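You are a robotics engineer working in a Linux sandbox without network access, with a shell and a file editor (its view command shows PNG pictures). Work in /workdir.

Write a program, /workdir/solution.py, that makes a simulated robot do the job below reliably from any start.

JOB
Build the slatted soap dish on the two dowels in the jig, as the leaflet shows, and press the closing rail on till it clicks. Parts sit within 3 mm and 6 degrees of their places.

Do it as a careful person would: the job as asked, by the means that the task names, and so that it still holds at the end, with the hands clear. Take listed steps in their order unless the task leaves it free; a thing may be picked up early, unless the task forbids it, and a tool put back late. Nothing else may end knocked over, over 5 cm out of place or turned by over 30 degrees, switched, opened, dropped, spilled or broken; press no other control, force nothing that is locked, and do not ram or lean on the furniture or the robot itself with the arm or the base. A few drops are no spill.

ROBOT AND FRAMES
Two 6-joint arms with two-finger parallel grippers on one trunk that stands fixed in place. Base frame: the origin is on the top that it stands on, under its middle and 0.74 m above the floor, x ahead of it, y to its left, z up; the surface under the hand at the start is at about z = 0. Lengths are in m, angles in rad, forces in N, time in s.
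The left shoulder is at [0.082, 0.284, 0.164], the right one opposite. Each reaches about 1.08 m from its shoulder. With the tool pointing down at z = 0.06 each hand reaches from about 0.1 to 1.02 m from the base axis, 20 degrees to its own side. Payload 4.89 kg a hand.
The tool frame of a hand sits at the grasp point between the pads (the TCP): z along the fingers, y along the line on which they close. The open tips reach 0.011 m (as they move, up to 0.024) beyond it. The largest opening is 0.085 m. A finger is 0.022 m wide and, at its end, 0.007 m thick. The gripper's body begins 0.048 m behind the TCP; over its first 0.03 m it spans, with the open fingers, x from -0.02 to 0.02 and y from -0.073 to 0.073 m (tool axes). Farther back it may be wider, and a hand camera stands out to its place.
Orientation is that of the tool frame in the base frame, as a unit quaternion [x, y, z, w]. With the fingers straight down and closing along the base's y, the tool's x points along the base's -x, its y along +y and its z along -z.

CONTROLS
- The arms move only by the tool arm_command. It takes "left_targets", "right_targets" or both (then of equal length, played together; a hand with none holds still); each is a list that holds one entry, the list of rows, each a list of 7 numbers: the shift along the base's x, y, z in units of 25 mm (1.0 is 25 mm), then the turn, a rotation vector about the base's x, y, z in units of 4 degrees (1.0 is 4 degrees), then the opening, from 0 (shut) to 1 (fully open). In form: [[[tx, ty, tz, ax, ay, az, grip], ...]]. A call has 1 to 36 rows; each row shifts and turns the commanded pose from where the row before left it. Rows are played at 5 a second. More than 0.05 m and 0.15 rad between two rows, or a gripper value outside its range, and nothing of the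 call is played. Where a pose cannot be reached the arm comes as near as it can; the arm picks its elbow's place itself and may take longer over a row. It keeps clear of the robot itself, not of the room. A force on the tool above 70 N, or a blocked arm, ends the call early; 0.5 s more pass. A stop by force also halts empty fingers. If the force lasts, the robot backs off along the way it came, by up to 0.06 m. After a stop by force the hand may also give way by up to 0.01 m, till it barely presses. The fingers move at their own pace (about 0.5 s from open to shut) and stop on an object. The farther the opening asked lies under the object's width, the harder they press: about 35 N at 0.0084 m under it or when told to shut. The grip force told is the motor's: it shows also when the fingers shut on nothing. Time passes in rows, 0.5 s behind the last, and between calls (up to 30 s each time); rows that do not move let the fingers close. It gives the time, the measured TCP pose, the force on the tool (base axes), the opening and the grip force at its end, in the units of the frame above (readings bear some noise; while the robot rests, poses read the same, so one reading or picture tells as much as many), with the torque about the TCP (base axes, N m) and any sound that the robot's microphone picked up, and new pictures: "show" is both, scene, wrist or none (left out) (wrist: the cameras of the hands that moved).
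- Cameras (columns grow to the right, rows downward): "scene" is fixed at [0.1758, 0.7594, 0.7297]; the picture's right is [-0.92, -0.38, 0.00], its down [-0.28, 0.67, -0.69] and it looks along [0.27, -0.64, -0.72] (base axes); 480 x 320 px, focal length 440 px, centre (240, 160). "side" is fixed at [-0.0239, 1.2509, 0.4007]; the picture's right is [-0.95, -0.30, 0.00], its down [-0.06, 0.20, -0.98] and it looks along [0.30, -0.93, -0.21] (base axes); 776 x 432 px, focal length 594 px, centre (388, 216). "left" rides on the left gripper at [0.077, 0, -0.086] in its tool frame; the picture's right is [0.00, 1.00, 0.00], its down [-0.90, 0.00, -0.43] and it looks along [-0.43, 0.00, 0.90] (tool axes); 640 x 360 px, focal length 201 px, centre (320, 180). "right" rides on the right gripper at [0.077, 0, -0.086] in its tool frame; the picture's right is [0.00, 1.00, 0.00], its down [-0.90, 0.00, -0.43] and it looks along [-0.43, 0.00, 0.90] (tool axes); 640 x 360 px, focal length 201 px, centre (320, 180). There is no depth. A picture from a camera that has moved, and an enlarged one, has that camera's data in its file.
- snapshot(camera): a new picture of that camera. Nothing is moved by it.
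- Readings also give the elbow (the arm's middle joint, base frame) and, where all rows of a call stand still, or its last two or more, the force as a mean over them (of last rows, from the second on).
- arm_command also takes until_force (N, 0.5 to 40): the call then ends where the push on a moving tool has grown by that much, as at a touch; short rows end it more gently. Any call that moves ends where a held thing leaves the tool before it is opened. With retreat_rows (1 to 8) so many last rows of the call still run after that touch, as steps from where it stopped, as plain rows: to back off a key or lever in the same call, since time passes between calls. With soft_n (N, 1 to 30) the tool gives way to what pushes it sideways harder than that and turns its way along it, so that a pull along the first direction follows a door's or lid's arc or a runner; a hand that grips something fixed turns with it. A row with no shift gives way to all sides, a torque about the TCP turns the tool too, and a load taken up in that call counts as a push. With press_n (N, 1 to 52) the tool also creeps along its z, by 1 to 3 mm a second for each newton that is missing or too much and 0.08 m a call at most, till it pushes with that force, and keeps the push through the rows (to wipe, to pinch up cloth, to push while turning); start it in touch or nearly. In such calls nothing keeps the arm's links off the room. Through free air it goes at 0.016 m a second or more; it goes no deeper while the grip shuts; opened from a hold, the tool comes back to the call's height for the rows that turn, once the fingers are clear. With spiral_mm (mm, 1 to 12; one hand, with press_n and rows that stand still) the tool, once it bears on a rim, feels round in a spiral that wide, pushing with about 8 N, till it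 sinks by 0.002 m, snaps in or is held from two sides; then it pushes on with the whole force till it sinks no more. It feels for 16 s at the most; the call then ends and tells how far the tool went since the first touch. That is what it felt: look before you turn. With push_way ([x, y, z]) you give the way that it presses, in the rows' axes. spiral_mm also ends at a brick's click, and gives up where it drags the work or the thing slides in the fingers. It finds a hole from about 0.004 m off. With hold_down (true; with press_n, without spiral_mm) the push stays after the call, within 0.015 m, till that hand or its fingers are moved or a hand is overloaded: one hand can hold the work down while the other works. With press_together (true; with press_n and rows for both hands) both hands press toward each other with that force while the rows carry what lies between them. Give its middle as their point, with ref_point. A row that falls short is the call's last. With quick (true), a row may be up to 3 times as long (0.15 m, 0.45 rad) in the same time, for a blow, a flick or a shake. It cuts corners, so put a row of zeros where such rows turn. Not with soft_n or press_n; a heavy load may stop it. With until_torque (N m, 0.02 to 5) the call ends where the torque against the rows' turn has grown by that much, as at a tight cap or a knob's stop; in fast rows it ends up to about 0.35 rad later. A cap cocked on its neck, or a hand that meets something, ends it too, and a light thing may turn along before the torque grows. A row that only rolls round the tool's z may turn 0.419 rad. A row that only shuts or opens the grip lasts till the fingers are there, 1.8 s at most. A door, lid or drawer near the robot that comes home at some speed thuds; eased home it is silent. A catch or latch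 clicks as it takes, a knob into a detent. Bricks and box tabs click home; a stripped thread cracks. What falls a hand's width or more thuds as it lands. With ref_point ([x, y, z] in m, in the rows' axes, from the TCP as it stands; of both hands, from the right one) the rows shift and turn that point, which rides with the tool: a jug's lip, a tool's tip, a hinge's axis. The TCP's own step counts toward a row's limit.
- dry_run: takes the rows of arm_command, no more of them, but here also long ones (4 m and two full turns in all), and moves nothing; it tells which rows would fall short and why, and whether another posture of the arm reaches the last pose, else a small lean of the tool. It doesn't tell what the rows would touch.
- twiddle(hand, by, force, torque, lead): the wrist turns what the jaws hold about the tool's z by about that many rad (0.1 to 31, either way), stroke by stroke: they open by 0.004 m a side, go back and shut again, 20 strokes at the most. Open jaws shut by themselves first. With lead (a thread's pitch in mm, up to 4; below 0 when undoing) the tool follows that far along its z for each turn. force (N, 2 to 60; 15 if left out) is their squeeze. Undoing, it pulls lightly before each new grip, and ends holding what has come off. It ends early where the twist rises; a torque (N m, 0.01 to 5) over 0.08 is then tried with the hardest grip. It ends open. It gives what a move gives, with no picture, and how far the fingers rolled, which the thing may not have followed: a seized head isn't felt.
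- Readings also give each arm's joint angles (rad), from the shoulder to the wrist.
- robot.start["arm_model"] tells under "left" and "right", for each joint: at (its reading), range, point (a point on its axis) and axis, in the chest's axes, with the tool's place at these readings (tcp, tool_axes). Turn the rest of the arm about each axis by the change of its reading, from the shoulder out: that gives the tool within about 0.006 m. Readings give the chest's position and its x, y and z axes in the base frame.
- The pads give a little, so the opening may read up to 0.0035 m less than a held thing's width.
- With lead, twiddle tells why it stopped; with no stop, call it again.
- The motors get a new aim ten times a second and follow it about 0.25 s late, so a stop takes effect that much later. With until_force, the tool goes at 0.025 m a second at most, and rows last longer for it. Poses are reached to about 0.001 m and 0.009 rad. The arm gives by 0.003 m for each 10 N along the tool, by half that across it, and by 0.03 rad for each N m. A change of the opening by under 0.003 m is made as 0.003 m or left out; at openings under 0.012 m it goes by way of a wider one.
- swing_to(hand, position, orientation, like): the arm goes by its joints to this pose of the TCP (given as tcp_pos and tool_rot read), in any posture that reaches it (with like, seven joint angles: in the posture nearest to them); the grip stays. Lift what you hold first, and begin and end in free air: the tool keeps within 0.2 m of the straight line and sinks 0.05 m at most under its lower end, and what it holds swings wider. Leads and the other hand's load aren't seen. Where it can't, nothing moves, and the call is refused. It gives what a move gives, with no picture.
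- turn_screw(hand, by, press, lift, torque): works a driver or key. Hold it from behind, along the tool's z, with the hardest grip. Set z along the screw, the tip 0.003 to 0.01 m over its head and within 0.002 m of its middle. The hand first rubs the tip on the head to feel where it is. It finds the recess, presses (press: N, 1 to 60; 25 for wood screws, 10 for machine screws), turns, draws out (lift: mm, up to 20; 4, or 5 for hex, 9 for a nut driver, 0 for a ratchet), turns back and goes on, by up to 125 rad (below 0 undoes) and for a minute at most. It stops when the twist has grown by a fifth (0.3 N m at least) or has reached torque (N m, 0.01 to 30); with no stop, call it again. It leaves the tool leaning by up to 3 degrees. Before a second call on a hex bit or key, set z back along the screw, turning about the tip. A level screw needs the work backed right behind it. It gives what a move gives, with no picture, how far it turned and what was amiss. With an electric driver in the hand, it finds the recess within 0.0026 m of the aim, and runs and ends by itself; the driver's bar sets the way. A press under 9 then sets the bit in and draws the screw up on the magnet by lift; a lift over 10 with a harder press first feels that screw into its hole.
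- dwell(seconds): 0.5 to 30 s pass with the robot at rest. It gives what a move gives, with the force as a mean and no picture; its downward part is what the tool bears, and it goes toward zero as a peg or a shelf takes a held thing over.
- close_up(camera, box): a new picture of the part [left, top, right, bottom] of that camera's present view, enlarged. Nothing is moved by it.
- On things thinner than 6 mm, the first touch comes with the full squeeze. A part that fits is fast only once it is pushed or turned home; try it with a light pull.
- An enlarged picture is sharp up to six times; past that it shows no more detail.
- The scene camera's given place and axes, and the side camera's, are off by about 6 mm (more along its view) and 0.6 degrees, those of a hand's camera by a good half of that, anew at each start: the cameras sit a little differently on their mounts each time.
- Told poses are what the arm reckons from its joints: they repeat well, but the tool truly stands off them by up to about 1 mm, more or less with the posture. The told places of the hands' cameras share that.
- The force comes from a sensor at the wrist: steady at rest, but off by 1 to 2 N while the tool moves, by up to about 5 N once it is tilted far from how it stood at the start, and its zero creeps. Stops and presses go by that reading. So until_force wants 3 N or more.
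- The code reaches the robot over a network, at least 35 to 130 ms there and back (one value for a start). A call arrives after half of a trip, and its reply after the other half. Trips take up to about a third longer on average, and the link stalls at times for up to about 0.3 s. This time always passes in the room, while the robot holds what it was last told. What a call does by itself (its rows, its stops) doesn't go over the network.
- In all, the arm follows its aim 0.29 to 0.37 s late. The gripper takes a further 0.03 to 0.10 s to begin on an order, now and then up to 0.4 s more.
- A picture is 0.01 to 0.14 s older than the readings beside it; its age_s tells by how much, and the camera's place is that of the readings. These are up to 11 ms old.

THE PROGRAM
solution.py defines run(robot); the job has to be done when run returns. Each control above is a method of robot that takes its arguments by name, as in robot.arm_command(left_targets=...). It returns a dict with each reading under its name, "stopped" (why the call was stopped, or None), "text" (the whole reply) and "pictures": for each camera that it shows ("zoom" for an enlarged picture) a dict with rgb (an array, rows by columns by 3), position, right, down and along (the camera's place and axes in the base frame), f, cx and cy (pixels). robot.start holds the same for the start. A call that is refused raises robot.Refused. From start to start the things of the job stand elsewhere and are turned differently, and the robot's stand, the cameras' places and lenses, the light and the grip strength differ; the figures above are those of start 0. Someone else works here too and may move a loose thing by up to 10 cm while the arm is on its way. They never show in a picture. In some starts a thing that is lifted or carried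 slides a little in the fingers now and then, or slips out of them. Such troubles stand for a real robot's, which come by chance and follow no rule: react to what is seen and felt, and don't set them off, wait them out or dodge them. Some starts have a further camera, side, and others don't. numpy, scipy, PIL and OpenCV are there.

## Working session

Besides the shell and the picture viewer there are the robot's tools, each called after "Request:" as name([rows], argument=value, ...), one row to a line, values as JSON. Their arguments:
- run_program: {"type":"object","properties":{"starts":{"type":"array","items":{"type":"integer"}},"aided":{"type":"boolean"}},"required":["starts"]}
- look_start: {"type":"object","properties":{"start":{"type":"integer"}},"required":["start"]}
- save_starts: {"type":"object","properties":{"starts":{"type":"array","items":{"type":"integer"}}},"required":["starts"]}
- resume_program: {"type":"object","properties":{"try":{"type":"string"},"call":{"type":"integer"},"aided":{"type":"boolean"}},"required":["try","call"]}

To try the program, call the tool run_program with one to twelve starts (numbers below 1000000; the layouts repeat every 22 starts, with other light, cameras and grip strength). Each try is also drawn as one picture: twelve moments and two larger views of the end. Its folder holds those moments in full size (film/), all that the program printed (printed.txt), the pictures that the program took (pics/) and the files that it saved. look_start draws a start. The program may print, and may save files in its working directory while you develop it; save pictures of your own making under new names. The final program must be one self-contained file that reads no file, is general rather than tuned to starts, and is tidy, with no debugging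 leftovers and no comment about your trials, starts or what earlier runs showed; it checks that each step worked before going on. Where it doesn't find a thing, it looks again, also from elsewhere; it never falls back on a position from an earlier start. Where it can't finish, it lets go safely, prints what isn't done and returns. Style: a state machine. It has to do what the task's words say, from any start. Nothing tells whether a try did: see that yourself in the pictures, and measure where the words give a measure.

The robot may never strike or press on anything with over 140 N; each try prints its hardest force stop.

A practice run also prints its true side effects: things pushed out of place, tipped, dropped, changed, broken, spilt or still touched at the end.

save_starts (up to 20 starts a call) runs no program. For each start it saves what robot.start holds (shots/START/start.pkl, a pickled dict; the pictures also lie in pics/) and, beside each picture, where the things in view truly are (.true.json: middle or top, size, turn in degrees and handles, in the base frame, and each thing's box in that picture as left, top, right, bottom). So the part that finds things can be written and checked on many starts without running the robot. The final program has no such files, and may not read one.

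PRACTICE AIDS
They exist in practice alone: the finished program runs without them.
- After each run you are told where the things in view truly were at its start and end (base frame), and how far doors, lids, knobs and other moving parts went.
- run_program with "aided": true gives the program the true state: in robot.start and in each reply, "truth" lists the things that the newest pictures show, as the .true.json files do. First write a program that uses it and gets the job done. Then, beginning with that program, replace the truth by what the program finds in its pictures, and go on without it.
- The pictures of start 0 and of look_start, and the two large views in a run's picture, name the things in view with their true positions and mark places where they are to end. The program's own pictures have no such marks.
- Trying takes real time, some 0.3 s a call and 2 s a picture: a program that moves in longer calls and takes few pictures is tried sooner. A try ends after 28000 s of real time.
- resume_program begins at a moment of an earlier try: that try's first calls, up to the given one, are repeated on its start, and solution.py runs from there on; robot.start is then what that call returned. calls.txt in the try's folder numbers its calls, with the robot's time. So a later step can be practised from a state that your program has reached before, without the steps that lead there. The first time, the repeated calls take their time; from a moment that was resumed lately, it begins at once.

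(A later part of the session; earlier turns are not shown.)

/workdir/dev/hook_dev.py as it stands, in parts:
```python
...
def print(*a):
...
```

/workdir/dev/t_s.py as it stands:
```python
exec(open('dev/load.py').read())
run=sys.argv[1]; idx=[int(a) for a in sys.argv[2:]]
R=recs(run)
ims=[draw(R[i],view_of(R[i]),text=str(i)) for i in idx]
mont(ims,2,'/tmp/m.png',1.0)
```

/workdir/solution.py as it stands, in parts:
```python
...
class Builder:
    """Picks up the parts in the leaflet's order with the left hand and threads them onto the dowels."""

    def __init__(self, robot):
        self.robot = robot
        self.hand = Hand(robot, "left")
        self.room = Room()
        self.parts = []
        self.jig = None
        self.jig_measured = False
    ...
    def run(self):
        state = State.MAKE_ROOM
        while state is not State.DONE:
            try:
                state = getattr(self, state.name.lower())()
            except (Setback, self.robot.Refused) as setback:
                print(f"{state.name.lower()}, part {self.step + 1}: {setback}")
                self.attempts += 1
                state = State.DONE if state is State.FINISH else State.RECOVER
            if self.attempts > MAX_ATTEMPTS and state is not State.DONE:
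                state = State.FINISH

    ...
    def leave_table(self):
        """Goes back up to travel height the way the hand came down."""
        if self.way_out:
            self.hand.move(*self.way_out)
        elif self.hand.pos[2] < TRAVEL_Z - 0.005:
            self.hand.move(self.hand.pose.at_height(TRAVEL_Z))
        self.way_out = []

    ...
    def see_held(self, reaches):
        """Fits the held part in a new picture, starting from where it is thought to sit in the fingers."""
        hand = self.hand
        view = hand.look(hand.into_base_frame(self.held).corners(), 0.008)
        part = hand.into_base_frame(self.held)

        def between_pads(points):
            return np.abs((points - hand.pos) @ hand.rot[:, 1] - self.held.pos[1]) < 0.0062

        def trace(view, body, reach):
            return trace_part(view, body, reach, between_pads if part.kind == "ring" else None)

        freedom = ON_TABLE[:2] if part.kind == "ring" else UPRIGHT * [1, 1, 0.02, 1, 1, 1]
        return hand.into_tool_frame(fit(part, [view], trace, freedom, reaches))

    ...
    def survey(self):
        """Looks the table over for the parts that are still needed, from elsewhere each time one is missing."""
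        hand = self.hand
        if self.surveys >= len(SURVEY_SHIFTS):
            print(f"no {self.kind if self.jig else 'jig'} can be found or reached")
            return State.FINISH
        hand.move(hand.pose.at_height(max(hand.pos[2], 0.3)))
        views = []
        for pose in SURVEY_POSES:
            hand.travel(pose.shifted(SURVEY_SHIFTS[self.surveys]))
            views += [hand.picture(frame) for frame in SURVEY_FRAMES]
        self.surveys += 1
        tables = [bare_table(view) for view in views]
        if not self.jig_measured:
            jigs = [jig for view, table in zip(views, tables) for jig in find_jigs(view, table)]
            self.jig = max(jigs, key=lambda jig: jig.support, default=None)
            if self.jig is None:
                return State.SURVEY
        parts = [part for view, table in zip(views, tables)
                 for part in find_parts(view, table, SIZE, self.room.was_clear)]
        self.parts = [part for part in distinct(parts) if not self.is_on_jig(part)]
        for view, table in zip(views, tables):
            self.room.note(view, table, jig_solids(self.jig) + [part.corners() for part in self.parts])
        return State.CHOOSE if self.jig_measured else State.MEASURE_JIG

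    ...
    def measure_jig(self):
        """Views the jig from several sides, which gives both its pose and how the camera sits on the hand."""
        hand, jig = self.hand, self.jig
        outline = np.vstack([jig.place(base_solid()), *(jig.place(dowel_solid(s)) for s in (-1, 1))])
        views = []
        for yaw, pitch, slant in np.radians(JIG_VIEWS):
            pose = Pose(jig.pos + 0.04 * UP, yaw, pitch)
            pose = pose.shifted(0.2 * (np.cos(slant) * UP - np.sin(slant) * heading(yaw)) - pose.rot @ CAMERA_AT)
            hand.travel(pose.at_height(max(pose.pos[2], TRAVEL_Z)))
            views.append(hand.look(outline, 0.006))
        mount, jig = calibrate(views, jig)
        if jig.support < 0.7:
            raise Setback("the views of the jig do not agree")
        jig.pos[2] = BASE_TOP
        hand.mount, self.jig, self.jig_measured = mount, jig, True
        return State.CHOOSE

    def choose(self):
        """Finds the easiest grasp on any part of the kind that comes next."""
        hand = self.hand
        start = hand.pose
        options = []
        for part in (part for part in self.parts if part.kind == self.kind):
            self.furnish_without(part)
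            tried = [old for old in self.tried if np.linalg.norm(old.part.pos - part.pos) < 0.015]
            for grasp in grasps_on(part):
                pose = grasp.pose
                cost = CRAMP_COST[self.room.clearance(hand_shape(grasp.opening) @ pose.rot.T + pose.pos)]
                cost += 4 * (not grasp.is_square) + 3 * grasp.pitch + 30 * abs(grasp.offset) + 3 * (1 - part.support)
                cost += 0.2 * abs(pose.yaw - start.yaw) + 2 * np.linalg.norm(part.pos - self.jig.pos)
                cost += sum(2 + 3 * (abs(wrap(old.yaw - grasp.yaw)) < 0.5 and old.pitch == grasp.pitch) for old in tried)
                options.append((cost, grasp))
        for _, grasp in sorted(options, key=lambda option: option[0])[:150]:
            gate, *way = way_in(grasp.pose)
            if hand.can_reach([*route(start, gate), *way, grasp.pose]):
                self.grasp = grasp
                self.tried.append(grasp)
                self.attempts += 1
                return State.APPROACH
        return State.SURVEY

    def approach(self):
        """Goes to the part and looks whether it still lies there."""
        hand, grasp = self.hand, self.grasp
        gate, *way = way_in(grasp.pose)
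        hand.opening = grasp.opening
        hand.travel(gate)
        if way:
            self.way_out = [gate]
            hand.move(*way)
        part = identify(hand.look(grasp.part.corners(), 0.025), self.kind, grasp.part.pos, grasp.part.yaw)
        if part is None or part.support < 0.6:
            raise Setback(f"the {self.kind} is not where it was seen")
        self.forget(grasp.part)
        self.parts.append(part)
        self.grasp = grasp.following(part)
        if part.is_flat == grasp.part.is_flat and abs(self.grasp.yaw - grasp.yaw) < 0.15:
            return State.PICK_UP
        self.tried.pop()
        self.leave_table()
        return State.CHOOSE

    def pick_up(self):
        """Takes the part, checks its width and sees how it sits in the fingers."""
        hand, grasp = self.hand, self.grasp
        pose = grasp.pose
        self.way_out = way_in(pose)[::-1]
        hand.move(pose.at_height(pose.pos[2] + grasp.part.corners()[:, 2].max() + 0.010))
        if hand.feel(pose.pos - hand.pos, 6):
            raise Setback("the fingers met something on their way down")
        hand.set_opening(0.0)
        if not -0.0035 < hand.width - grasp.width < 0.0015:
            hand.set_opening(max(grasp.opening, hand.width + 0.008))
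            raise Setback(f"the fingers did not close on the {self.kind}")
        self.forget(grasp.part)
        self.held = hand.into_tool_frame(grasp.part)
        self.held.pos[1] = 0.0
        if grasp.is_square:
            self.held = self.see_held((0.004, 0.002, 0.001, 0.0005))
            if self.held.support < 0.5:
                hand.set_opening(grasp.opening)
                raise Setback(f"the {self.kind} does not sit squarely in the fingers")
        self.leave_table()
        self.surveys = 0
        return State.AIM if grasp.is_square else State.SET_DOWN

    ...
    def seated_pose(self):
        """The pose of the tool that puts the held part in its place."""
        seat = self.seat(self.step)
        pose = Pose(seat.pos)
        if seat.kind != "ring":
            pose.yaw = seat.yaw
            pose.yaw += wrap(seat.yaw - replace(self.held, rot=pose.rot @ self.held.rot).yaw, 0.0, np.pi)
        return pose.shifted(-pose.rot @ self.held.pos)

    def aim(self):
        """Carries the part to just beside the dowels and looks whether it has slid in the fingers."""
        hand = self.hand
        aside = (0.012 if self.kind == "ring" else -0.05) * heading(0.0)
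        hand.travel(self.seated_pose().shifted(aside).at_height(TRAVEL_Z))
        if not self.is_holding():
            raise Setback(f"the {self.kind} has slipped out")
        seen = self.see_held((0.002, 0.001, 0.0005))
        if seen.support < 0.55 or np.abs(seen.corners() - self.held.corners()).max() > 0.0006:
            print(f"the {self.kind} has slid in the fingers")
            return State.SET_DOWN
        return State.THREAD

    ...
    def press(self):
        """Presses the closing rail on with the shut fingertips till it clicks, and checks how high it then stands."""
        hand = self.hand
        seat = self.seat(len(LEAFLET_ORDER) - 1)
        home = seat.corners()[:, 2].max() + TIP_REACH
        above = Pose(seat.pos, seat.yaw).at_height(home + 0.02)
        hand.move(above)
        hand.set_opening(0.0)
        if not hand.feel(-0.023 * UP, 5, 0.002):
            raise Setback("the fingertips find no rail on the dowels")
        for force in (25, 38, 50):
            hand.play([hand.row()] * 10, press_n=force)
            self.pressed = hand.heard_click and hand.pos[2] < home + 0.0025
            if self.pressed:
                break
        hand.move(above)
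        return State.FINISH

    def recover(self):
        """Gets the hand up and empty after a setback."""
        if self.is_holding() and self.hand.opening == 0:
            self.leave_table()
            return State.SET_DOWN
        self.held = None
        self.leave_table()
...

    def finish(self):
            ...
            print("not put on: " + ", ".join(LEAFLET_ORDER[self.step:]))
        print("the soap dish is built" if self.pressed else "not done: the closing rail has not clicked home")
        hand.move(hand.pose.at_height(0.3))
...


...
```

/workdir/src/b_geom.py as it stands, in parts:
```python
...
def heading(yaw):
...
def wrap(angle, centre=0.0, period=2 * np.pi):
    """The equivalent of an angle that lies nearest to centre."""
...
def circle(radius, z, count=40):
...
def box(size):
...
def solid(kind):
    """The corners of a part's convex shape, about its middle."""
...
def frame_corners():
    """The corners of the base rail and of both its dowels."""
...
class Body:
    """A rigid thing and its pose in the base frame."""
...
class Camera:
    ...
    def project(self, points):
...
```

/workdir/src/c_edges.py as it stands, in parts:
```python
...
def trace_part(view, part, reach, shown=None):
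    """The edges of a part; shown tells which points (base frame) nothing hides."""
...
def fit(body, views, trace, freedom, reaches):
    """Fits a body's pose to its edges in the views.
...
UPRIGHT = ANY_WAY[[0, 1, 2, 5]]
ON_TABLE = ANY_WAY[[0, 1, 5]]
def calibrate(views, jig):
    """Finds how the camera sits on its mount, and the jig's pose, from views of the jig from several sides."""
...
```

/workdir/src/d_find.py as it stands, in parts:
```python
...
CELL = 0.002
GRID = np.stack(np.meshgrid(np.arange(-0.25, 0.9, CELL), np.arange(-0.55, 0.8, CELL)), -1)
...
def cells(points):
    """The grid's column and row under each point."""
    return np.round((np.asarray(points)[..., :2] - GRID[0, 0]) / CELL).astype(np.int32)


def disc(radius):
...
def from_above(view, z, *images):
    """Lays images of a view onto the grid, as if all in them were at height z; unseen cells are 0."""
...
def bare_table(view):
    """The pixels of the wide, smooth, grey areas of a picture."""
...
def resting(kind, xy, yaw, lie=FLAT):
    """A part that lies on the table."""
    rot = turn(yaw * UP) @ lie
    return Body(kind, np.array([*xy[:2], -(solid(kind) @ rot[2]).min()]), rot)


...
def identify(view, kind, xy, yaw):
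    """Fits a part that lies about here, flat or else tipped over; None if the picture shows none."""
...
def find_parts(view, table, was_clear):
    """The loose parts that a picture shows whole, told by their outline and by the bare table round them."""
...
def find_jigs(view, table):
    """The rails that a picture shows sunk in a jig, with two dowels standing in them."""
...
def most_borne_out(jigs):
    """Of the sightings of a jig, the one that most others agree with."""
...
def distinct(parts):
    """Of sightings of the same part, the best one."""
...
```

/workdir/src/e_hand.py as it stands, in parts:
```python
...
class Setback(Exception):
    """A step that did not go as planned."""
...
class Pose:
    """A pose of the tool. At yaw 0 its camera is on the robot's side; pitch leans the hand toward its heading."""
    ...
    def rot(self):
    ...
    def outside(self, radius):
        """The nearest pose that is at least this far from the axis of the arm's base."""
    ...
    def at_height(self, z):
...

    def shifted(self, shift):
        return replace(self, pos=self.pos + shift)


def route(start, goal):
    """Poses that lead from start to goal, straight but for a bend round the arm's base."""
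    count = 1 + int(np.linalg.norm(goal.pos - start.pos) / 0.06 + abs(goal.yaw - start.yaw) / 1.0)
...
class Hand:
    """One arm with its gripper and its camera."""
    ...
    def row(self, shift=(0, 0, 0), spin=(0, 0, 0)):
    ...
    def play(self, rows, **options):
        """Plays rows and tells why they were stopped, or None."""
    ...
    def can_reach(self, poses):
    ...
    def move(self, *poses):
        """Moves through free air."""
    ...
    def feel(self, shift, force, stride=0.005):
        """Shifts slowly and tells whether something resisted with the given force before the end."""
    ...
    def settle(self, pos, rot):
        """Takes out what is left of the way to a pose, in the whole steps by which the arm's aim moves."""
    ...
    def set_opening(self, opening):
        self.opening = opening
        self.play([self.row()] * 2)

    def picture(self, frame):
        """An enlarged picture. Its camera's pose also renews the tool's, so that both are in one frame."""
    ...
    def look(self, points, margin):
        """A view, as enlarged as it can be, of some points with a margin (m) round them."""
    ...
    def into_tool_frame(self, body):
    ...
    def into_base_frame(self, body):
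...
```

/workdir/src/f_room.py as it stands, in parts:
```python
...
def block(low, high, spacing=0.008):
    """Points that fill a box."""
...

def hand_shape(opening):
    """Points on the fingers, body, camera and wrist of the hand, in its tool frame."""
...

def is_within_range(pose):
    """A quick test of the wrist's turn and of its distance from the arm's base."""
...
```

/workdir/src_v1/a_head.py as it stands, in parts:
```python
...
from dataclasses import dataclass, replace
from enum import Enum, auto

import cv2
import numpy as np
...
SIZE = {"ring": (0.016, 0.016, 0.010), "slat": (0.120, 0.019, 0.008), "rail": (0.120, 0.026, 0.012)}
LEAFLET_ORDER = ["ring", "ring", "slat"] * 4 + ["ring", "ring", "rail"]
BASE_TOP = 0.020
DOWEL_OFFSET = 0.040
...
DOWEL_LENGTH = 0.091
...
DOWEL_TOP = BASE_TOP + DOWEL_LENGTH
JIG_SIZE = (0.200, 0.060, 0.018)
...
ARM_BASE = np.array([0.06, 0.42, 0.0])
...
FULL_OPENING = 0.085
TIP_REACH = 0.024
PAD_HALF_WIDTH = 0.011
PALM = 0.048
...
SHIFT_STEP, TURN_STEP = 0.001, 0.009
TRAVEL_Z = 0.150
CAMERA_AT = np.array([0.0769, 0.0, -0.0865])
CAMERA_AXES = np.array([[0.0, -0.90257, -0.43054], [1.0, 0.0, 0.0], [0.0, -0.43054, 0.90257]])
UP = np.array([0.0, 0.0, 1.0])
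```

```bash
cd /workdir && python3 - <<'E'
def sub(f,a,b,cnt=1):
    s=open(f).read(); assert a in s,(f,a); open(f,'w').write(s.replace(a,b,cnt))
sub('src/a_head.py','from enum import Enum, auto\n','from enum import Enum, auto\nfrom functools import lru_cache\n')
sub('src/a_head.py','TRAVEL_Z = 0.150\n','TRAVEL_Z, HIGH_Z = 0.150, 0.320\n')
sub('src/e_hand.py','''    def shifted(self, shift):
        return replace(self, pos=self.pos + shift)
''','''    def shifted(self, shift):
        return replace(self, pos=self.pos + shift)

    def place(self, points):
        return points @ self.rot.T + self.pos
''')
s=open('src/f_room.py').read()
head=s[:s.index('def hand_shape')]
body='''@lru_cache(maxsize=None)
def hand_shape(opening):
    """Points on the fingers, body, camera and wrist of the hand, in its tool frame."""
    pad, half = PAD_HALF_WIDTH, opening / 2
    finger = np.vstack([block((-pad, half, 0.004), (pad, half + 0.007, TIP_REACH), 0.005),
                        block((-pad, half, -0.018), (pad, half + 0.016, 0.004)),
                        block((-0.016, half, -PALM), (0.016, half + 0.032, -0.018))])
    body = block((-0.020, -0.070, -0.078), (0.020, 0.070, -PALM))
    wrist = [circle(radius, z) for z in np.arange(-0.078, -0.32, -0.012)
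             for radius in (0.025, 0.045 if z > -0.17 else 0.062)]
    return np.vstack([finger, finger * [1, -1, 1], body, block(CAMERA_AT - 0.026, CAMERA_AT + 0.026), *wrist])


def jig_solids(jig):
    """The jig, and the room that the dish takes up in it."""
    return [jig.place(box(JIG_SIZE) + (JIG_SIZE[2] / 2 - BASE_TOP) * UP),
            jig.place(box((*SIZE["rail"][:2], DOWEL_LENGTH)) + DOWEL_LENGTH / 2 * UP)]


class Room:
    """What stands on the table besides the kit. Whatever is not seen to be clear counts as a steep hill."""

    MARGINS = (0.002, 0.006, 0.012, 0.020)

    def __init__(self):
        self.clear = np.zeros(GRID.shape[:2], bool)
        self.robot = (np.linalg.norm(GRID - ARM_BASE[:2], axis=2) < 0.2) | (np.linalg.norm(GRID, axis=2) < 0.13)
        self.hills = None
        self.levels = []

    def note(self, views, tables, solids):
        """Marks as clear what the views show as bare table or as one of the given solids."""
        for view, table in zip(views, tables):
            known = np.zeros(table.shape, np.uint8)
            for corners in solids:
                cv2.fillConvexPoly(known, cv2.convexHull(np.round(view.camera.project(corners)).astype(np.int32)), 1)
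            table, known = from_above(view, 0.0, table, known)
            self.clear |= (table > 0.5) | (cv2.dilate(known, disc(0.012)) > 0.5)
        clutter = cv2.morphologyEx((~self.clear & ~self.robot).astype(np.uint8), cv2.MORPH_OPEN, disc(0.004))
        depth = cv2.distanceTransform(clutter, cv2.DIST_L2, 3) * CELL
        self.hills = np.where(clutter > 0, np.minimum(0.03 + 1.7 * depth, 0.28), -1.0).astype(np.float32)

    def was_clear(self, points):
        return bool(self.clear[cells(points)[::-1]].all())

    def furnish(self, solids):
        """Builds the height map from the hills and the given solids, widened by each of the margins."""
        heights = np.full_like(self.hills, -1.0)
        for corners in sorted(solids, key=lambda corners: corners[:, 2].max()):
            footprint = cv2.convexHull(np.column_stack(cells(corners)))
            cv2.fillConvexPoly(heights, footprint, float(corners[:, 2].max()))
        self.levels = [cv2.dilate(np.maximum(heights, self.hills), disc(margin)) for margin in self.MARGINS]

    def clearance(self, points):
        """How many of the margins the points keep."""
        under = cells(points)[::-1]
        return sum(bool(np.all(points[:, 2] > level[under] + margin / 3))
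                   for level, margin in zip(self.levels, self.MARGINS))

    def way(self, start, goal, shape):
        """A route that is clear for a shape: direct, else along the robot's side of the table, else over the top."""
        near, far = sorted((start, goal), key=lambda pose: pose.pos[0])
        corner = far.shifted([near.pos[0] - far.pos[0], 0, 0]).outside(near.radius)
        for via in ([], [corner], [pose.at_height(max(pose.pos[2], HIGH_Z)) for pose in (start, goal)]):
            stops = [start, *via, goal]
            poses = [pose for leg in zip(stops, stops[1:]) for pose in route(*leg)]
            if all(self.clearance(pose.place(shape)) for pose in poses[:-1]):
                break
        return poses


@dataclass
class Grasp:
    """A way to take a part: the hand's yaw and pitch, and how far ahead of the part's middle the pads close."""
    part: Body
    yaw: float
    pitch: float = 0.0
    offset: float = 0.0

    @property
    def width(self):
        return np.ptp(self.part.corners() @ heading(self.yaw + np.pi / 2))

    @property
    def opening(self):
        return round(self.width + 0.013, 3)

    @property
    def is_square(self):
        """Whether the part can go onto the dowels as it is held."""
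        return self.part.is_flat and self.pitch == 0 and abs(self.offset) < 0.012

    @property
    def awkwardness(self):
        return 4 * (not self.is_square) + 3 * self.pitch + 4 * abs(self.offset) / SIZE[self.part.kind][0]

    @property
    def pose(self):
        """The pose in which the pads' lower corners are just clear of what the part lies on."""
        pose = Pose(self.part.pos + self.offset * heading(self.yaw), self.yaw, self.pitch)
        pose = pose.at_height(self.part.corners()[:, 2].min() + 0.002 + PAD_HALF_WIDTH * abs(np.sin(self.pitch)))
        pose = pose.shifted(-TIP_REACH * pose.rot[:, 2])
        return replace(pose, yaw=wrap(self.yaw, pose.neutral_yaw))

    def following(self, part):
        """The same grasp on the part as it is now seen."""
        if part.kind == "ring" and part.is_flat:
            return replace(self, part=part)
        return replace(self, part=part, yaw=wrap(part.yaw, self.yaw, np.pi))


def way_in(pose):
    """The poses through which the hand comes down to a pose on the table; it looks from the last of them."""
    if pose.pitch == 0:
        return [pose.at_height(TRAVEL_Z)]
    near = pose.shifted(0.03 * UP - 0.05 * pose.rot[:, 2])
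    return [near.outside(0.3).at_height(TRAVEL_Z + 0.01), near]


def grasps_on(part):
    """All the ways of taking a part that the wrist's range allows."""
    if part.kind == "ring":
        yaws = np.arange(24) * np.pi / 12 if part.is_flat else (part.yaw, part.yaw + np.pi)
        ways = [(pitch, offset) for pitch in (0, 0.3, 0.5, 0.75) for offset in (0.0, 0.006)]
    else:
        yaws = part.yaw, part.yaw + np.pi
        ways = [(0, offset) for offset in (0.0, 0.009, -0.009, 0.04, -0.04)]
        ways += [(0.3, 0.04), (0.5, 0.04), (0.75, 0.04), (0.75, 0.052), (1.0, 0.052), (1.2, 0.052)]
    grasps = [Grasp(part, yaw, pitch, offset) for yaw in yaws for pitch, offset in ways]
    return [grasp for grasp in grasps if is_within_range(grasp.pose)]


def is_within_range(pose):
    """A quick test of the wrist's turn and of its distance from the arm's base."""
    wrist = pose.shifted(-0.2 * pose.rot[:, 2])
    return abs(pose.yaw - pose.neutral_yaw) < 2.8 and 0.23 < wrist.radius < 0.8
'''
open('src/f_room.py','w').write(head+body)
sub('src/d_find.py','''    """The grid's column and row under each point."""
    return np.round((np.asarray(points)[..., :2] - GRID[0, 0]) / CELL).astype(np.int32)
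''','''    """The grid's columns and rows under some points."""
    nearest = np.round((points[:, :2] - GRID[0, 0]) / CELL)
    return tuple(np.clip(nearest, 0, np.array(GRID.shape[1::-1]) - 1).astype(np.int32).T)
''')
E
cat > src/g_build.py <<'E'


# ---------------------------------------------------------------- the job

class State(Enum):
    MAKE_ROOM = auto()
    SURVEY = auto()
    MEASURE_JIG = auto()
    CHOOSE = auto()
    APPROACH = auto()
    TIP_OVER = auto()
    PICK_UP = auto()
    SET_DOWN = auto()
    AIM = auto()
    THREAD = auto()
    INSPECT = auto()
    PRESS = auto()
    RECOVER = auto()
    FINISH = auto()
    DONE = auto()


SURVEY_POSES = [Pose(np.array([0.335, 0.12, 0.31]), 0.0, 0.58), Pose(np.array([0.38, 0.12, 0.32]), 0.0, 0.28),
                Pose(np.array([0.43, 0.12, 0.33]), 0.0, -0.06)]
SURVEY_FRAMES = [(40, 15, 360, 195), (280, 15, 600, 195)]
SURVEY_SHIFTS = [(0, 0, 0), (0, -0.13, -0.02), (0.03, 0.13, -0.02), (0.02, -0.3, 0.03), (0.1, 0.05, 0.1)]
# Views of the jig (degrees): the hand's yaw and pitch, and the slant of the line of sight.
JIG_VIEWS = [(90, 0, 8), (0, 30, -5), (0, -15, 38), (0, 0, 20),
             (-45, 10, 10), (-150, 0, 12), (-90, 25, -12), (-90, 0, 8)]
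# Where a part is tried on the dowels, about the place where it is thought to fit.
SEARCH_SHIFTS = [np.zeros(3)] + [0.0013 * heading(np.radians(way)) for way in (0, 180, 90, 270, 45, 225, 135, 315)]
CRAMP_COST = (np.inf, 3, 1, 0.3, 0)
MAX_ATTEMPTS = 16


class Builder:
    """Picks up the parts in the leaflet's order with the left hand and threads them onto the dowels."""

    def __init__(self, robot):
        self.robot = robot
        self.hand = Hand(robot, "left")
        self.room = Room()
        self.parts = []
        self.jig = None
        self.jig_measured = False
        self.step = 0
        self.pressed = False
        self.attempts = 0
        self.surveys = 0
        self.tried = []
        self.grasp = None
        self.held = None
        self.way_out = []

    def run(self):
        state = State.MAKE_ROOM
        while state is not State.DONE:
            try:
                state = getattr(self, state.name.lower())()
            except (Setback, self.robot.Refused) as setback:
                print(f"{state.name.lower()}, part {self.step + 1}: {setback}")
                self.attempts += 1
                state = State.DONE if state is State.FINISH else State.RECOVER

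    # What is to be built.

    @property
    def kind(self):
        return LEAFLET_ORDER[self.step]

    @property
    def seat(self):
        """The present part where it belongs."""
        layer, place = divmod(self.step, 3)
        below = layer * (SIZE["ring"][2] + SIZE["slat"][2]) + (SIZE["ring"][2] if self.kind != "ring" else 0.0)
        along = (-DOWEL_OFFSET, DOWEL_OFFSET, 0.0)[place]
        return Body(self.kind, self.jig.place([along, 0.0, below + SIZE[self.kind][2] / 2]), self.jig.rot)

    def seated_pose(self):
        """The pose of the tool that puts the held part in its place."""
        seat = self.seat
        pose = Pose(seat.pos)
        if seat.kind != "ring":
            pose.yaw = seat.yaw
            pose.yaw += wrap(seat.yaw - replace(self.held, rot=pose.rot @ self.held.rot).yaw, 0.0, np.pi)
        return pose.shifted(-pose.rot @ self.held.pos)

    # What lies on the table.

    def furnish_without(self, part):
        self.room.furnish(jig_solids(self.jig) + [other.corners() for other in self.parts if other is not part])

    def forget(self, part):
        self.parts = [other for other in self.parts if other is not part]

    def is_on_jig(self, part):
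        return np.all(np.abs((part.pos - self.jig.pos) @ self.jig.rot)[:2] < np.array(JIG_SIZE[:2]) / 2)

    # The hand.

    def is_holding(self):
        return self.held is not None and self.hand.width > 0.004

    def shape(self):
        """Points on the hand and on what it holds, in the tool frame."""
        points = hand_shape(round(self.hand.width, 3))
        if self.held is None:
            return points
        return np.vstack([points, self.held.place(block(*box(SIZE[self.held.kind])[[0, -1]]))])

    def way_to(self, goal):
        return self.room.way(self.hand.pose, goal, self.shape())

    def travel(self, goal):
        self.hand.move(*self.way_to(goal))

    def leave_table(self):
        """Goes back up to travel height the way the hand came down."""
        way, self.way_out = self.way_out, []
        if way:
            self.hand.move(*way)
        elif self.hand.pos[2] < TRAVEL_Z - 0.005:
            self.hand.move(self.hand.pose.at_height(TRAVEL_Z))

    def let_go(self):
        self.hand.set_opening(self.grasp.opening)
        self.held = None

    def see_held(self, reaches):
        """Fits the held part in a new picture, starting from where it is thought to sit in the fingers."""
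        hand = self.hand
        view = hand.look(hand.into_base_frame(self.held).corners(), 0.008)
        part = hand.into_base_frame(self.held)

        def between_pads(points):
            return np.abs((points - hand.pos) @ hand.rot[:, 1] - self.held.pos[1]) < 0.0062

        def trace(view, body, reach):
            return trace_part(view, body, reach, between_pads if part.kind == "ring" else None)

        freedom = ON_TABLE[:2] if part.kind == "ring" else UPRIGHT
        return hand.into_tool_frame(fit(part, [view], trace, freedom, reaches))

    # The states.

    def make_room(self):
        """Puts the right hand out of the way."""
        other = Hand(self.robot, "right")
        other.move(other.pose.at_height(0.38), Pose(np.array([0.35, -0.7, 0.38]), -0.8))
        return State.SURVEY

    def survey(self):
        """Looks the table over for the parts that are still needed, from elsewhere each time one is missing."""
        if self.surveys >= len(SURVEY_SHIFTS):
            print(f"no {self.kind if self.jig_measured else 'jig'} can be found or reached")
            return State.FINISH
        self.surveys += 1
        views = []
        for pose in SURVEY_POSES:
            self.travel(pose.shifted(SURVEY_SHIFTS[self.surveys - 1]))
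            views += [self.hand.picture(frame) for frame in SURVEY_FRAMES]
        tables = [bare_table(view) for view in views]
        if not self.jig_measured:
            self.jig = most_borne_out([jig for view, table in zip(views, tables) for jig in find_jigs(view, table)])
            if self.jig is None:
                return State.SURVEY
        parts = [part for view, table in zip(views, tables) for part in find_parts(view, table, self.room.was_clear)]
        self.parts = [part for part in distinct(parts) if not self.is_on_jig(part)]
        self.room.note(views, tables, jig_solids(self.jig) + [part.corners() for part in self.parts])
        self.furnish_without(None)
        return State.CHOOSE if self.jig_measured else State.MEASURE_JIG

    def measure_jig(self):
        """Views the jig from several sides, which gives both its pose and how the camera sits on the hand."""
        hand, jig = self.hand, self.jig
        views = []
        for yaw, pitch, slant in np.radians(JIG_VIEWS):
            pose = Pose(jig.pos + 0.04 * UP, yaw, pitch)
            pose = pose.shifted(0.2 * (np.cos(slant) * UP - np.sin(slant) * heading(yaw)) - pose.rot @ CAMERA_AT)
            pose = pose.at_height(max(pose.pos[2], TRAVEL_Z))
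            if self.room.clearance(pose.place(self.shape())):
                self.travel(pose)
                views.append(hand.look(jig.place(frame_corners()), 0.006))
        mount, jig = calibrate(views, jig)
        if jig.support < 0.7:
            raise Setback("the views of the jig do not agree")
        jig.pos[2] = BASE_TOP
        hand.mount, self.jig, self.jig_measured = mount, jig, True
        return State.CHOOSE

    def choose(self):
        """Finds the easiest grasp on any part of the kind that comes next."""
        if self.attempts > MAX_ATTEMPTS:
            return State.FINISH
        start = self.hand.pose
        options = []
        for part in (part for part in self.parts if part.kind == self.kind):
            self.furnish_without(part)
            tried = [old for old in self.tried if np.linalg.norm(old.part.pos - part.pos) < 0.015]
            for grasp in grasps_on(part):
                pose = grasp.pose
                cost = CRAMP_COST[self.room.clearance(pose.place(hand_shape(grasp.opening)))] + grasp.awkwardness
                cost += 3 * (1 - part.support) + 0.2 * abs(pose.yaw - start.yaw)
                cost += 2 * np.linalg.norm(part.pos - self.jig.pos)
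                cost += sum(2 + 3 * (abs(wrap(old.yaw - grasp.yaw)) < 0.5 and old.pitch == grasp.pitch) for old in tried)
                options.append((cost, grasp))
        for grasp in cheapest(options):
            gate, *way = way_in(grasp.pose)
            if self.hand.can_reach([*self.way_to(gate), *way, grasp.pose]):
                self.grasp = grasp
                self.tried.append(grasp)
                self.attempts += 1
                return State.APPROACH
        return State.SURVEY

    def approach(self):
        """Goes to the part and looks whether it still lies there."""
        hand, grasp = self.hand, self.grasp
        gate, *way = way_in(grasp.pose)
        hand.opening = grasp.opening
        self.travel(gate)
        if way:
            self.way_out = [gate]
            hand.move(*way)
        part = identify(hand.look(grasp.part.corners(), 0.025), self.kind, grasp.part.pos, grasp.part.yaw)
        if part is None or part.support < 0.6:
            raise Setback(f"the {self.kind} is not where it was seen")
        self.forget(grasp.part)
        self.parts.append(part)
        self.grasp = grasp.following(part)
        if part.is_flat == grasp.part.is_flat and abs(self.grasp.yaw - grasp.yaw) < 0.15:
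            return State.PICK_UP if part.is_flat or part.kind == "ring" or grasp.pitch else State.TIP_OVER
        self.tried.pop()
        self.leave_table()
        return State.CHOOSE

    def tip_over(self):
        """Pushes a bar that stands on its edge over onto its face."""
        hand, part = self.hand, self.grasp.part
        pose = self.grasp.pose.at_height(part.corners()[:, 2].max() - 0.005 + TIP_REACH)
        hand.move(pose.shifted(0.015 * UP))
        if hand.feel(pose.pos - hand.pos, 6):
            raise Setback("the fingers met something on their way down")
        hand.feel(0.02 * pose.rot[:, 1], 6, 0.003)
        self.forget(part)
        self.parts.append(resting(part.kind, part.pos + sum(SIZE[part.kind][1:]) / 2 * pose.rot[:, 1], part.yaw))
        self.leave_table()
        return State.CHOOSE

    def pick_up(self):
        """Takes the part, checks its width and sees how it sits in the fingers."""
        hand, grasp = self.hand, self.grasp
        pose = grasp.pose
        self.way_out = way_in(pose)[::-1]
        hand.move(pose.shifted((np.ptp(grasp.part.corners()[:, 2]) + 0.010) * UP))
        if hand.feel(pose.pos - hand.pos, 6):
            raise Setback("the fingers met something on their way down")
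        hand.set_opening(0.0)
        if not -0.0035 < hand.width - grasp.width < 0.0015:
            hand.set_opening(max(grasp.opening, hand.width + 0.008))
            raise Setback(f"the fingers did not close on the {self.kind}")
        self.forget(grasp.part)
        self.held = hand.into_tool_frame(grasp.part)
        self.held.pos[1] = 0.0
        if grasp.is_square:
            self.held = self.see_held((0.004, 0.002, 0.001, 0.0005))
            if self.held.support < 0.5:
                self.let_go()
                raise Setback(f"the {self.kind} does not sit squarely in the fingers")
        self.leave_table()
        self.surveys = 0
        return State.AIM if grasp.is_square else State.SET_DOWN

    def free_spot(self, pitch):
        """A pose in which the held part lies on the open table; where it was taken if there is no other."""
        start, shape = self.hand.pose, self.shape()
        self.furnish_without(None)
        spots = GRID[::10, ::10][self.room.clear[::10, ::10]]
        spots = spots[(np.linalg.norm(spots - ARM_BASE[:2], axis=1) > 0.31) & (np.linalg.norm(spots, axis=1) > 0.2)
                      & (np.linalg.norm(spots - self.jig.pos[:2], axis=1) < 0.3)]
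        options = []
        for yaw in start.yaw + np.array([0, -0.6, 0.6, -1.2, 1.2]):
            turned = Pose(np.zeros(3), yaw, pitch)
            points, middle = turned.place(shape), turned.place(self.held.pos)
            for spot in spots:
                pose = turned.shifted([*(spot - middle[:2]), -points[:, 2].min()])
                cost = CRAMP_COST[self.room.clearance(points + pose.pos)]
                options.append((cost + 4 * np.linalg.norm(pose.pos - start.pos) + 0.3 * abs(yaw - start.yaw), pose))
        for pose in cheapest(options):
            if is_within_range(pose) and self.hand.can_reach([*self.way_to(pose.at_height(TRAVEL_Z + 0.01)), pose]):
                return pose
        return self.grasp.pose

    def set_down(self):
        """Lays the held part on a free spot, from where it can be taken squarely; a ring is turned upright."""
        hand, grasp = self.hand, self.grasp
        pose = self.free_spot(grasp.pitch or (0.0 if grasp.part.is_flat else 1.0))
        above = pose.at_height(TRAVEL_Z + 0.01)
        self.travel(above)
        self.way_out = [above]
        hand.move(pose.shifted(0.025 * UP))
        hand.feel(pose.pos - hand.pos, 4, 0.003)
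        part = hand.into_base_frame(self.held)
        self.let_go()
        self.parts.append(resting(part.kind, part.pos, part.yaw))
        self.leave_table()
        return State.CHOOSE

    def aim(self):
        """Carries the part to just beside the dowels and looks how it now sits in the fingers."""
        is_ring = self.kind == "ring"
        self.travel(self.seated_pose().shifted([0.012 if is_ring else -0.05, 0, 0]).at_height(TRAVEL_Z))
        if not self.is_holding():
            raise Setback(f"the {self.kind} has slipped out")
        seen = self.see_held((0.003, 0.002, 0.001, 0.0005))
        if seen.support < 0.55 or np.linalg.norm(seen.pos - self.held.pos) > (0.0006 if is_ring else 0.003):
            print(f"the {self.kind} has slid in the fingers")
            return State.SET_DOWN
        self.held = seen
        return State.THREAD

    def thread(self):
        """Feels the part onto the dowels, carries it down as far as the hand can go and lets go."""
        hand = self.hand
        seated, axis = self.seated_pose(), self.jig.rot[:, 2]
        touching = seated.shifted((DOWEL_TOP - self.seat.corners()[:, 2].min()) * axis)
        hand.move(touching.at_height(TRAVEL_Z))
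        for shift in SEARCH_SHIFTS:
            hand.settle(touching.pos + 0.005 * axis + shift, touching.rot)
            met = hand.feel((touching.pos[2] - 0.005 - hand.pos[2]) * axis, 3.5, 0.0005)
            if not met or hand.pos[2] < touching.pos[2] - 0.003:
                break
            hand.move(hand.pose.shifted(0.005 * axis))
        else:
            raise Setback(f"the {self.kind} does not go onto the dowels")
        if self.kind != "rail":
            lowest = max(seated.pos[2], DOWEL_TOP - PALM + 0.004 if self.kind == "ring" else 0.0)
            hand.feel((lowest - hand.pos[2]) * axis, 8)
        self.let_go()
        self.leave_table()
        return State.INSPECT

    def inspect(self):
        """Looks whether the part is in its place."""
        self.hand.look(self.seat.corners(), 0.02)
        self.attempts, self.tried = 0, []
        if self.kind == "rail":
            return State.PRESS
        self.step += 1
        return State.CHOOSE

    def press(self):
        """Presses the closing rail on with the shut fingertips till it clicks, and checks how high it then stands."""
        hand, seat = self.hand, self.seat
        home = seat.corners()[:, 2].max() + TIP_REACH
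        above = Pose(seat.pos, seat.yaw).at_height(home + 0.02)
        hand.move(above)
        hand.set_opening(0.0)
        if not hand.feel(-0.023 * UP, 5, 0.002):
            raise Setback("the fingertips find no rail on the dowels")
        for force in (25, 38, 50):
            hand.play([hand.row()] * 10, press_n=force)
            self.pressed = hand.heard_click and hand.pos[2] < home + 0.0025
            if self.pressed:
                break
        hand.move(above)
        return State.FINISH

    def recover(self):
        """Gets the hand up and empty after a setback."""
        if self.attempts > MAX_ATTEMPTS + 3:
            return State.FINISH
        self.leave_table()
        if self.is_holding():
            return State.SET_DOWN
        self.held = None
        return State.SURVEY

    def finish(self):
        """Tells what is not done, and leaves the hands empty and clear."""
        hand = self.hand
        if self.pressed:
            print("the soap dish is built")
        else:
            print(f"not done: {', '.join(LEAFLET_ORDER[self.step:])} not fixed on the dowels")
        if self.is_holding():
            hand.feel(-hand.pos[2] * UP, 5)
            self.let_go()
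        self.leave_table()
        hand.move(hand.pose.at_height(max(hand.pos[2], 0.25)))
        return State.DONE


def run(robot):
    Builder(robot).run()
E
python3 - <<'E'
def sub(f,a,b,cnt=1):
    s=open(f).read(); assert a in s,(f,a); open(f,'w').write(s.replace(a,b,cnt))
sub('/workdir/src/f_room.py','''def is_within_range(pose):''','''def cheapest(options, count=150):
    """The choices of some (cost, choice) pairs that are possible at all, the cheapest first."""
    return [choice for cost, choice in sorted(options, key=lambda option: option[0])[:count] if np.isfinite(cost)]


def is_within_range(pose):''')
sub('/workdir/src/d_find.py','''    return Body(kind, np.array([*xy[:2], -(solid(kind) @ rot[2]).min()]), rot)''','''    return Body(kind, np.array([*xy[:2], -(solid(kind) @ rot[2]).min()]), rot, 1.0)''')
sub('/workdir/src/e_hand.py','''        self.opening = opening
''','''        self.opening = min(opening, FULL_OPENING)
''')
E
./mk.sh dev
```

```text
1275 solution.py
```

Request:
run_program(starts=[4,6])

```text
start 4: the program ran to its end; ended at 559 s after 388 calls; force stops 0; side effects: none; picture: runs/015_start4/film.png
truly, at the start (base frame, m): spacer ring middle [0.043, 0.058, 0.005], turned 3.0 degrees; spacer ring middle [0.133, 0.035, 0.005], turned 20.0 degrees; dish slat middle [0.248, -0.11, 0.004], turned 176.0 degrees; spacer ring middle [0.196, -0.169, 0.005], turned -28.0 degrees; spacer ring middle [0.319, 0.122, 0.005], turned -83.0 degrees; dish slat middle [0.108, 0.18, 0.004], turned 31.0 degrees; spacer ring middle [0.302, 0.04, 0.005], turned -136.0 degrees; spacer ring middle [0.091, 0.054, 0.005], turned -92.0 degrees; dish slat middle [0.236, 0.249, 0.004], turned -92.0 degrees; spacer ring middle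 [0.269, -0.062, 0.005], turned -121.0 degrees; spacer ring middle [0.174, -0.014, 0.005], turned -179.0 degrees; dish slat middle [0.264, 0.412, 0.004], turned 85.0 degrees; spacer ring middle [0.321, -0.207, 0.005], turned 51.0 degrees; spacer ring middle [0.118, -0.102, 0.005], turned 83.0 degrees; closing rail middle [0.377, 0.173, 0.006], turned 108.0 degrees; leaflet middle [0.522, 0.07, 0.133], turned -90.0 degrees
truly, at the end (base frame, m): spacer ring middle [0.229, 0.11, 0.061], turned 110.0 degrees; spacer ring middle [0.228, 0.03, 0.025], turned 29.0 degrees; dish slat middle [0.228, 0.07, 0.034], turned 90.0 degrees; spacer ring middle [0.229, 0.029, 0.061], turned -10.0 degrees; spacer ring middle [0.228, 0.11, 0.025], turned 55.0 degrees; dish slat middle [0.229, 0.069, 0.069], turned 90.0 degrees; spacer ring middle [0.229, 0.11, 0.096], turned 21.0 degrees; spacer ring middle [0.229, 0.03, 0.043], turned -93.0 degrees; dish slat middle [0.229, 0.07, 0.052], turned -90.0 degrees; spacer ring middle [0.229, 0.03, 0.078], turned 129.0 degrees; spacer ring middle [0.228, 0.03, 0.096], turned -140.0 degrees; dish slat middle [0.229, 0.07, 0.087], turned -90.0 degrees; spacer ring middle [0.229, 0.109, 0.078], turned 141.0 degrees; spacer ring middle [0.229, 0.11, 0.043], turned 174.0 degrees; closing rail middle [0.228, 0.07, 0.109], turned 90.0 degrees; dowelled rail middle [0.228, 0.07, 0.059], turned -90.0 degrees
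pick_up, part 6: stopped in row 4 (left hand): the held thing left the tool; the commanded pose is now the measured one
pick_up, part 9: stopped in row 4 (left hand): the held thing left the tool; the commanded pose is now the measured one
the ring has slid in the fingers
the soap dish is built

start 6: the program ran to its end; ended at 574 s after 388 calls; force stops 0; side effects: none; picture: runs/015_start6/film.png
truly, at the start (base frame, m): spacer ring middle [0.28, -0.099, 0.005], turned 143.0 degrees; spacer ring middle [0.298, 0.074, 0.005], turned 115.0 degrees; dish slat middle [0.091, 0.287, 0.004], turned -62.0 degrees; spacer ring middle [0.343, 0.053, 0.005], turned -104.0 degrees; spacer ring middle [0.37, -0.019, 0.005], turned -39.0 degrees; dish slat middle [0.392, 0.349, 0.004], turned 100.0 degrees; spacer ring middle [0.26, -0.152, 0.005], turned 126.0 degrees; spacer ring middle [0.209, 0.204, 0.005], turned 59.0 degrees; dish slat middle [0.242, 0.311, 0.004], turned -87.0 degrees; spacer ring middle [0.309, -0.154, 0.005], turned 25.0 degrees; spacer ring middle [0.379, 0.055, 0.005], turned 79.0 degrees; dish slat middle [0.326, 0.241, 0.004], turned -100.0 degrees; spacer ring middle [0.17, -0.059, 0.005], turned -135.0 degrees; spacer ring middle [0.211, -0.103, 0.005], turned -96.0 degrees; closing rail middle [0.009, 0.156, 0.006], turned -155.0 degrees; leaflet middle [0.528, 0.069, 0.133], turned -91.0 degrees
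truly, at the end (base frame, m): spacer ring middle [0.228, 0.03, 0.061], turned 144.0 degrees; spacer ring middle [0.228, 0.11, 0.096], turned -79.0 degrees; dish slat middle [0.228, 0.07, 0.069], turned -90.0 degrees; spacer ring middle [0.228, 0.03, 0.078], turned -43.0 degrees; spacer ring middle [0.228, 0.029, 0.025], turned -38.0 degrees; dish slat middle [0.228, 0.069, 0.052], turned 90.0 degrees; spacer ring middle [0.228, 0.109, 0.061], turned 126.0 degrees; spacer ring middle [0.228, 0.109, 0.025], turned 170.0 degrees; dish slat middle [0.228, 0.07, 0.087], turned -90.0 degrees; spacer ring middle [0.268, 0.003, 0.005], turned 78.0 degrees; spacer ring middle [0.228, 0.11, 0.078], turned 78.0 degrees; dish slat middle [0.228, 0.069, 0.034], turned 90.0 degrees; spacer ring middle [0.228, 0.109, 0.043], turned -46.0 degrees; spacer ring middle [0.228, 0.03, 0.043], turned -98.0 degrees; closing rail middle [0.009, 0.156, 0.006], turned -155.0 degrees; leaflet middle [0.528, 0.069, 0.133], turned -91.0 degrees
approach, part 7: the ring is not where it was seen
aim, part 10: stopped in row 11 (left hand): the held thing left the tool; the commanded pose is now the measured one
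approach, part 14: the ring is not where it was seen
approach, part 14: the ring is not where it was seen
approach, part 14: the ring is not where it was seen
approach, part 14: the ring is not where it was seen
approach, part 14: the ring is not where it was seen
no ring can be found or reached
not done: ring, rail not fixed on the dowels
```

```bash
cd /workdir && grep -nE "PRINT|END|heard" runs/015_start6/log.txt | cut -c1-200; n=$(grep -n "PRINT approach, part 14" runs/015_start6/log.txt | head -1 | cut -d: -f1); sed -n $((n-8)),$((n+30))p runs/015_start6/log.txt | cut -c1-150; sed -n 1,34p runs/015_start6/log.txt | grep -vE "pic|ring"; grep -c "until_force': 3.5.*stopped" runs/015_start*/log.txt
```

```text
219:PRINT approach, part 7: the ring is not where it was seen
359:  #223 t351.2 l n=14  [259.9  37.9 149.3] F [-0.1, -0.5, 0.0] w 0.0 stopped in row 11 (left hand): the held thing left the tool; the commanded pose is now the measured one ['heard: thud']
360:PRINT aim, part 10: stopped in row 11 (left hand): the held thing left the tool; the commanded pose is now the measured one
515:PRINT approach, part 14: the ring is not where it was seen
538:PRINT approach, part 14: the ring is not where it was seen
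561:PRINT approach, part 14: the ring is not where it was seen
584:PRINT approach, part 14: the ring is not where it was seen
607:PRINT approach, part 14: the ring is not where it was seen
625:PRINT no ring can be found or reached
629:PRINT not done: ring, rail not fixed on the dowels
631:END t 574.4 step 13 pressed False real 752
  #317 pic 82
== choose step 13 att 0
    ring [267.29   3.98   5.  ] yaw -3.2 tilt 0.0 sup 0.83 yaw 0 pitch 0.50 off 0.006
== approach step 13 att 1
  #319 t481.3 l n=6  [309.    3.9 159.2] F [-0.3, -0.8, 0.7] w 0.0296  
  #320 t482.3 l n=2  [309.2   3.4 102.8] F [0.1, -1.0, 1.4] w 0.0296  
  #321 pic 83
    ring [267.29   3.98   5.  ] yaw -3.2 tilt 0.0 sup 0.83 yaw 0 pitch 0.50 off 0.006
PRINT approach, part 14: the ring is not where it was seen
== recover step 13 att 2
  #322 t483.7 l n=2  [310.4   4.  159.9] F [0.4, -0.9, 0.6] w 0.0296  
== survey step 13 att 2
  #323 t486.0 l n=8  [335.3 120.  310.4] F [-0.1, -0.9, 0.9] w 0.0296  
  #324 pic 84
  #325 pic 85
  #326 t487.5 l n=3  [381.5 120.8 320. ] F [-0.1, -0.6, 0.6] w 0.0296  
  #327 pic 86
  #328 pic 87
  #329 t489.1 l n=3  [430.6 119.4 330. ] F [-0.2, -0.1, 0.8] w 0.0296  
  #330 pic 88
  #331 pic 89
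   jig jig [228.04  69.77  20.  ] yaw -89.9 tilt 0.1 sup 0.97
    rail [  8.94 156.44   6.  ] yaw 24.7 tilt 0.0 sup 0.99
    ring [268.3    3.45   5.  ] yaw 0.4 tilt 0.0 sup 0.83
== choose step 13 att 2
    ring [268.3    3.45   5.  ] yaw 0.4 tilt 0.0 sup 0.83 yaw 0 pitch 0.50 off 0.006
== approach step 13 att 3
  #333 t498.5 l n=8  [309.2   3.5 160. ] F [0.2, -1.1, 1.2] w 0.0296  
  #334 t499.6 l n=2  [311.5   3.8 102.5] F [0.0, -1.4, 0.9] w 0.0296  
  #335 pic 90
    ring [268.3    3.45   5.  ] yaw 0.4 tilt 0.0 sup 0.83 yaw 0 pitch 0.50 off 0.006
PRINT approach, part 14: the ring is not where it was seen
== recover step 13 att 4
  #336 t500.9 l n=2  [310.2   3.5 160.3] F [0.3, -0.7, 0.3] w 0.0296  
== survey step 13 att 4
  #337 t502.8 l n=6  [335.1  -9.9 289.5] F [-0.1, -1.0, 0.3] w 0.0296  
  #338 pic 91
  #339 pic 92
  #340 t504.3 l n=3  [380.6 -10.  300.3] F [0.0, -0.6, 0.7] w 0.0296  
== make_room step 0 att 0
  #1 t3.6 r n=13  [ 350.2 -700.7  380.2] F [0.2, 0.2, -0.2] w 0.0851  
== survey step 0 att 0
  #2 t6.3 l n=10  [334.5 119.9 309.9] F [-0.2, -0.9, 0.5] w 0.0851  
  #5 t7.8 l n=3  [381.2 120.2 320.3] F [-0.4, -0.8, 0.1] w 0.0851  
  #8 t9.4 l n=3  [429.9 120.1 330.6] F [-0.5, 0.0, -0.3] w 0.0851  
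   jig jig [226.46  68.07  20.  ] yaw -90.2 tilt 0.0 sup 0.85
    rail [  3.63 155.61   6.  ] yaw 24.3 tilt 0.0 sup 1.00
    slat [241.77 311.49   4.  ] yaw 92.2 tilt 0.0 sup 1.00
    slat [324.82 241.13   4.  ] yaw 79.8 tilt 0.0 sup 1.00
    slat [392.28 350.49   4.  ] yaw 100.0 tilt 0.0 sup 1.00
    slat [ 87.42 288.79   4.  ] yaw 117.7 tilt 0.0 sup 0.94
== measure_jig step 0 att 0
  #11 t22.8 l n=18  [227.1 118.2 171.4] F [-0.3, -0.2, 0.1] w 0.0851  
  #13 t26.6 l n=15  [267.3  68.1 149.6] F [-0.1, -0.9, 0.3] w 0.0851  
  #15 t29.0 l n=8  [201.1  68.9 154.7] F [0.2, 0.3, -0.1] w 0.0851  
runs/015_start4/log.txt:1
runs/015_start6/log.txt:0
```

```bash
cd /workdir && python3 dev/t_s.py 015_start6 83 90 84 86
```

```text
(no output)
```

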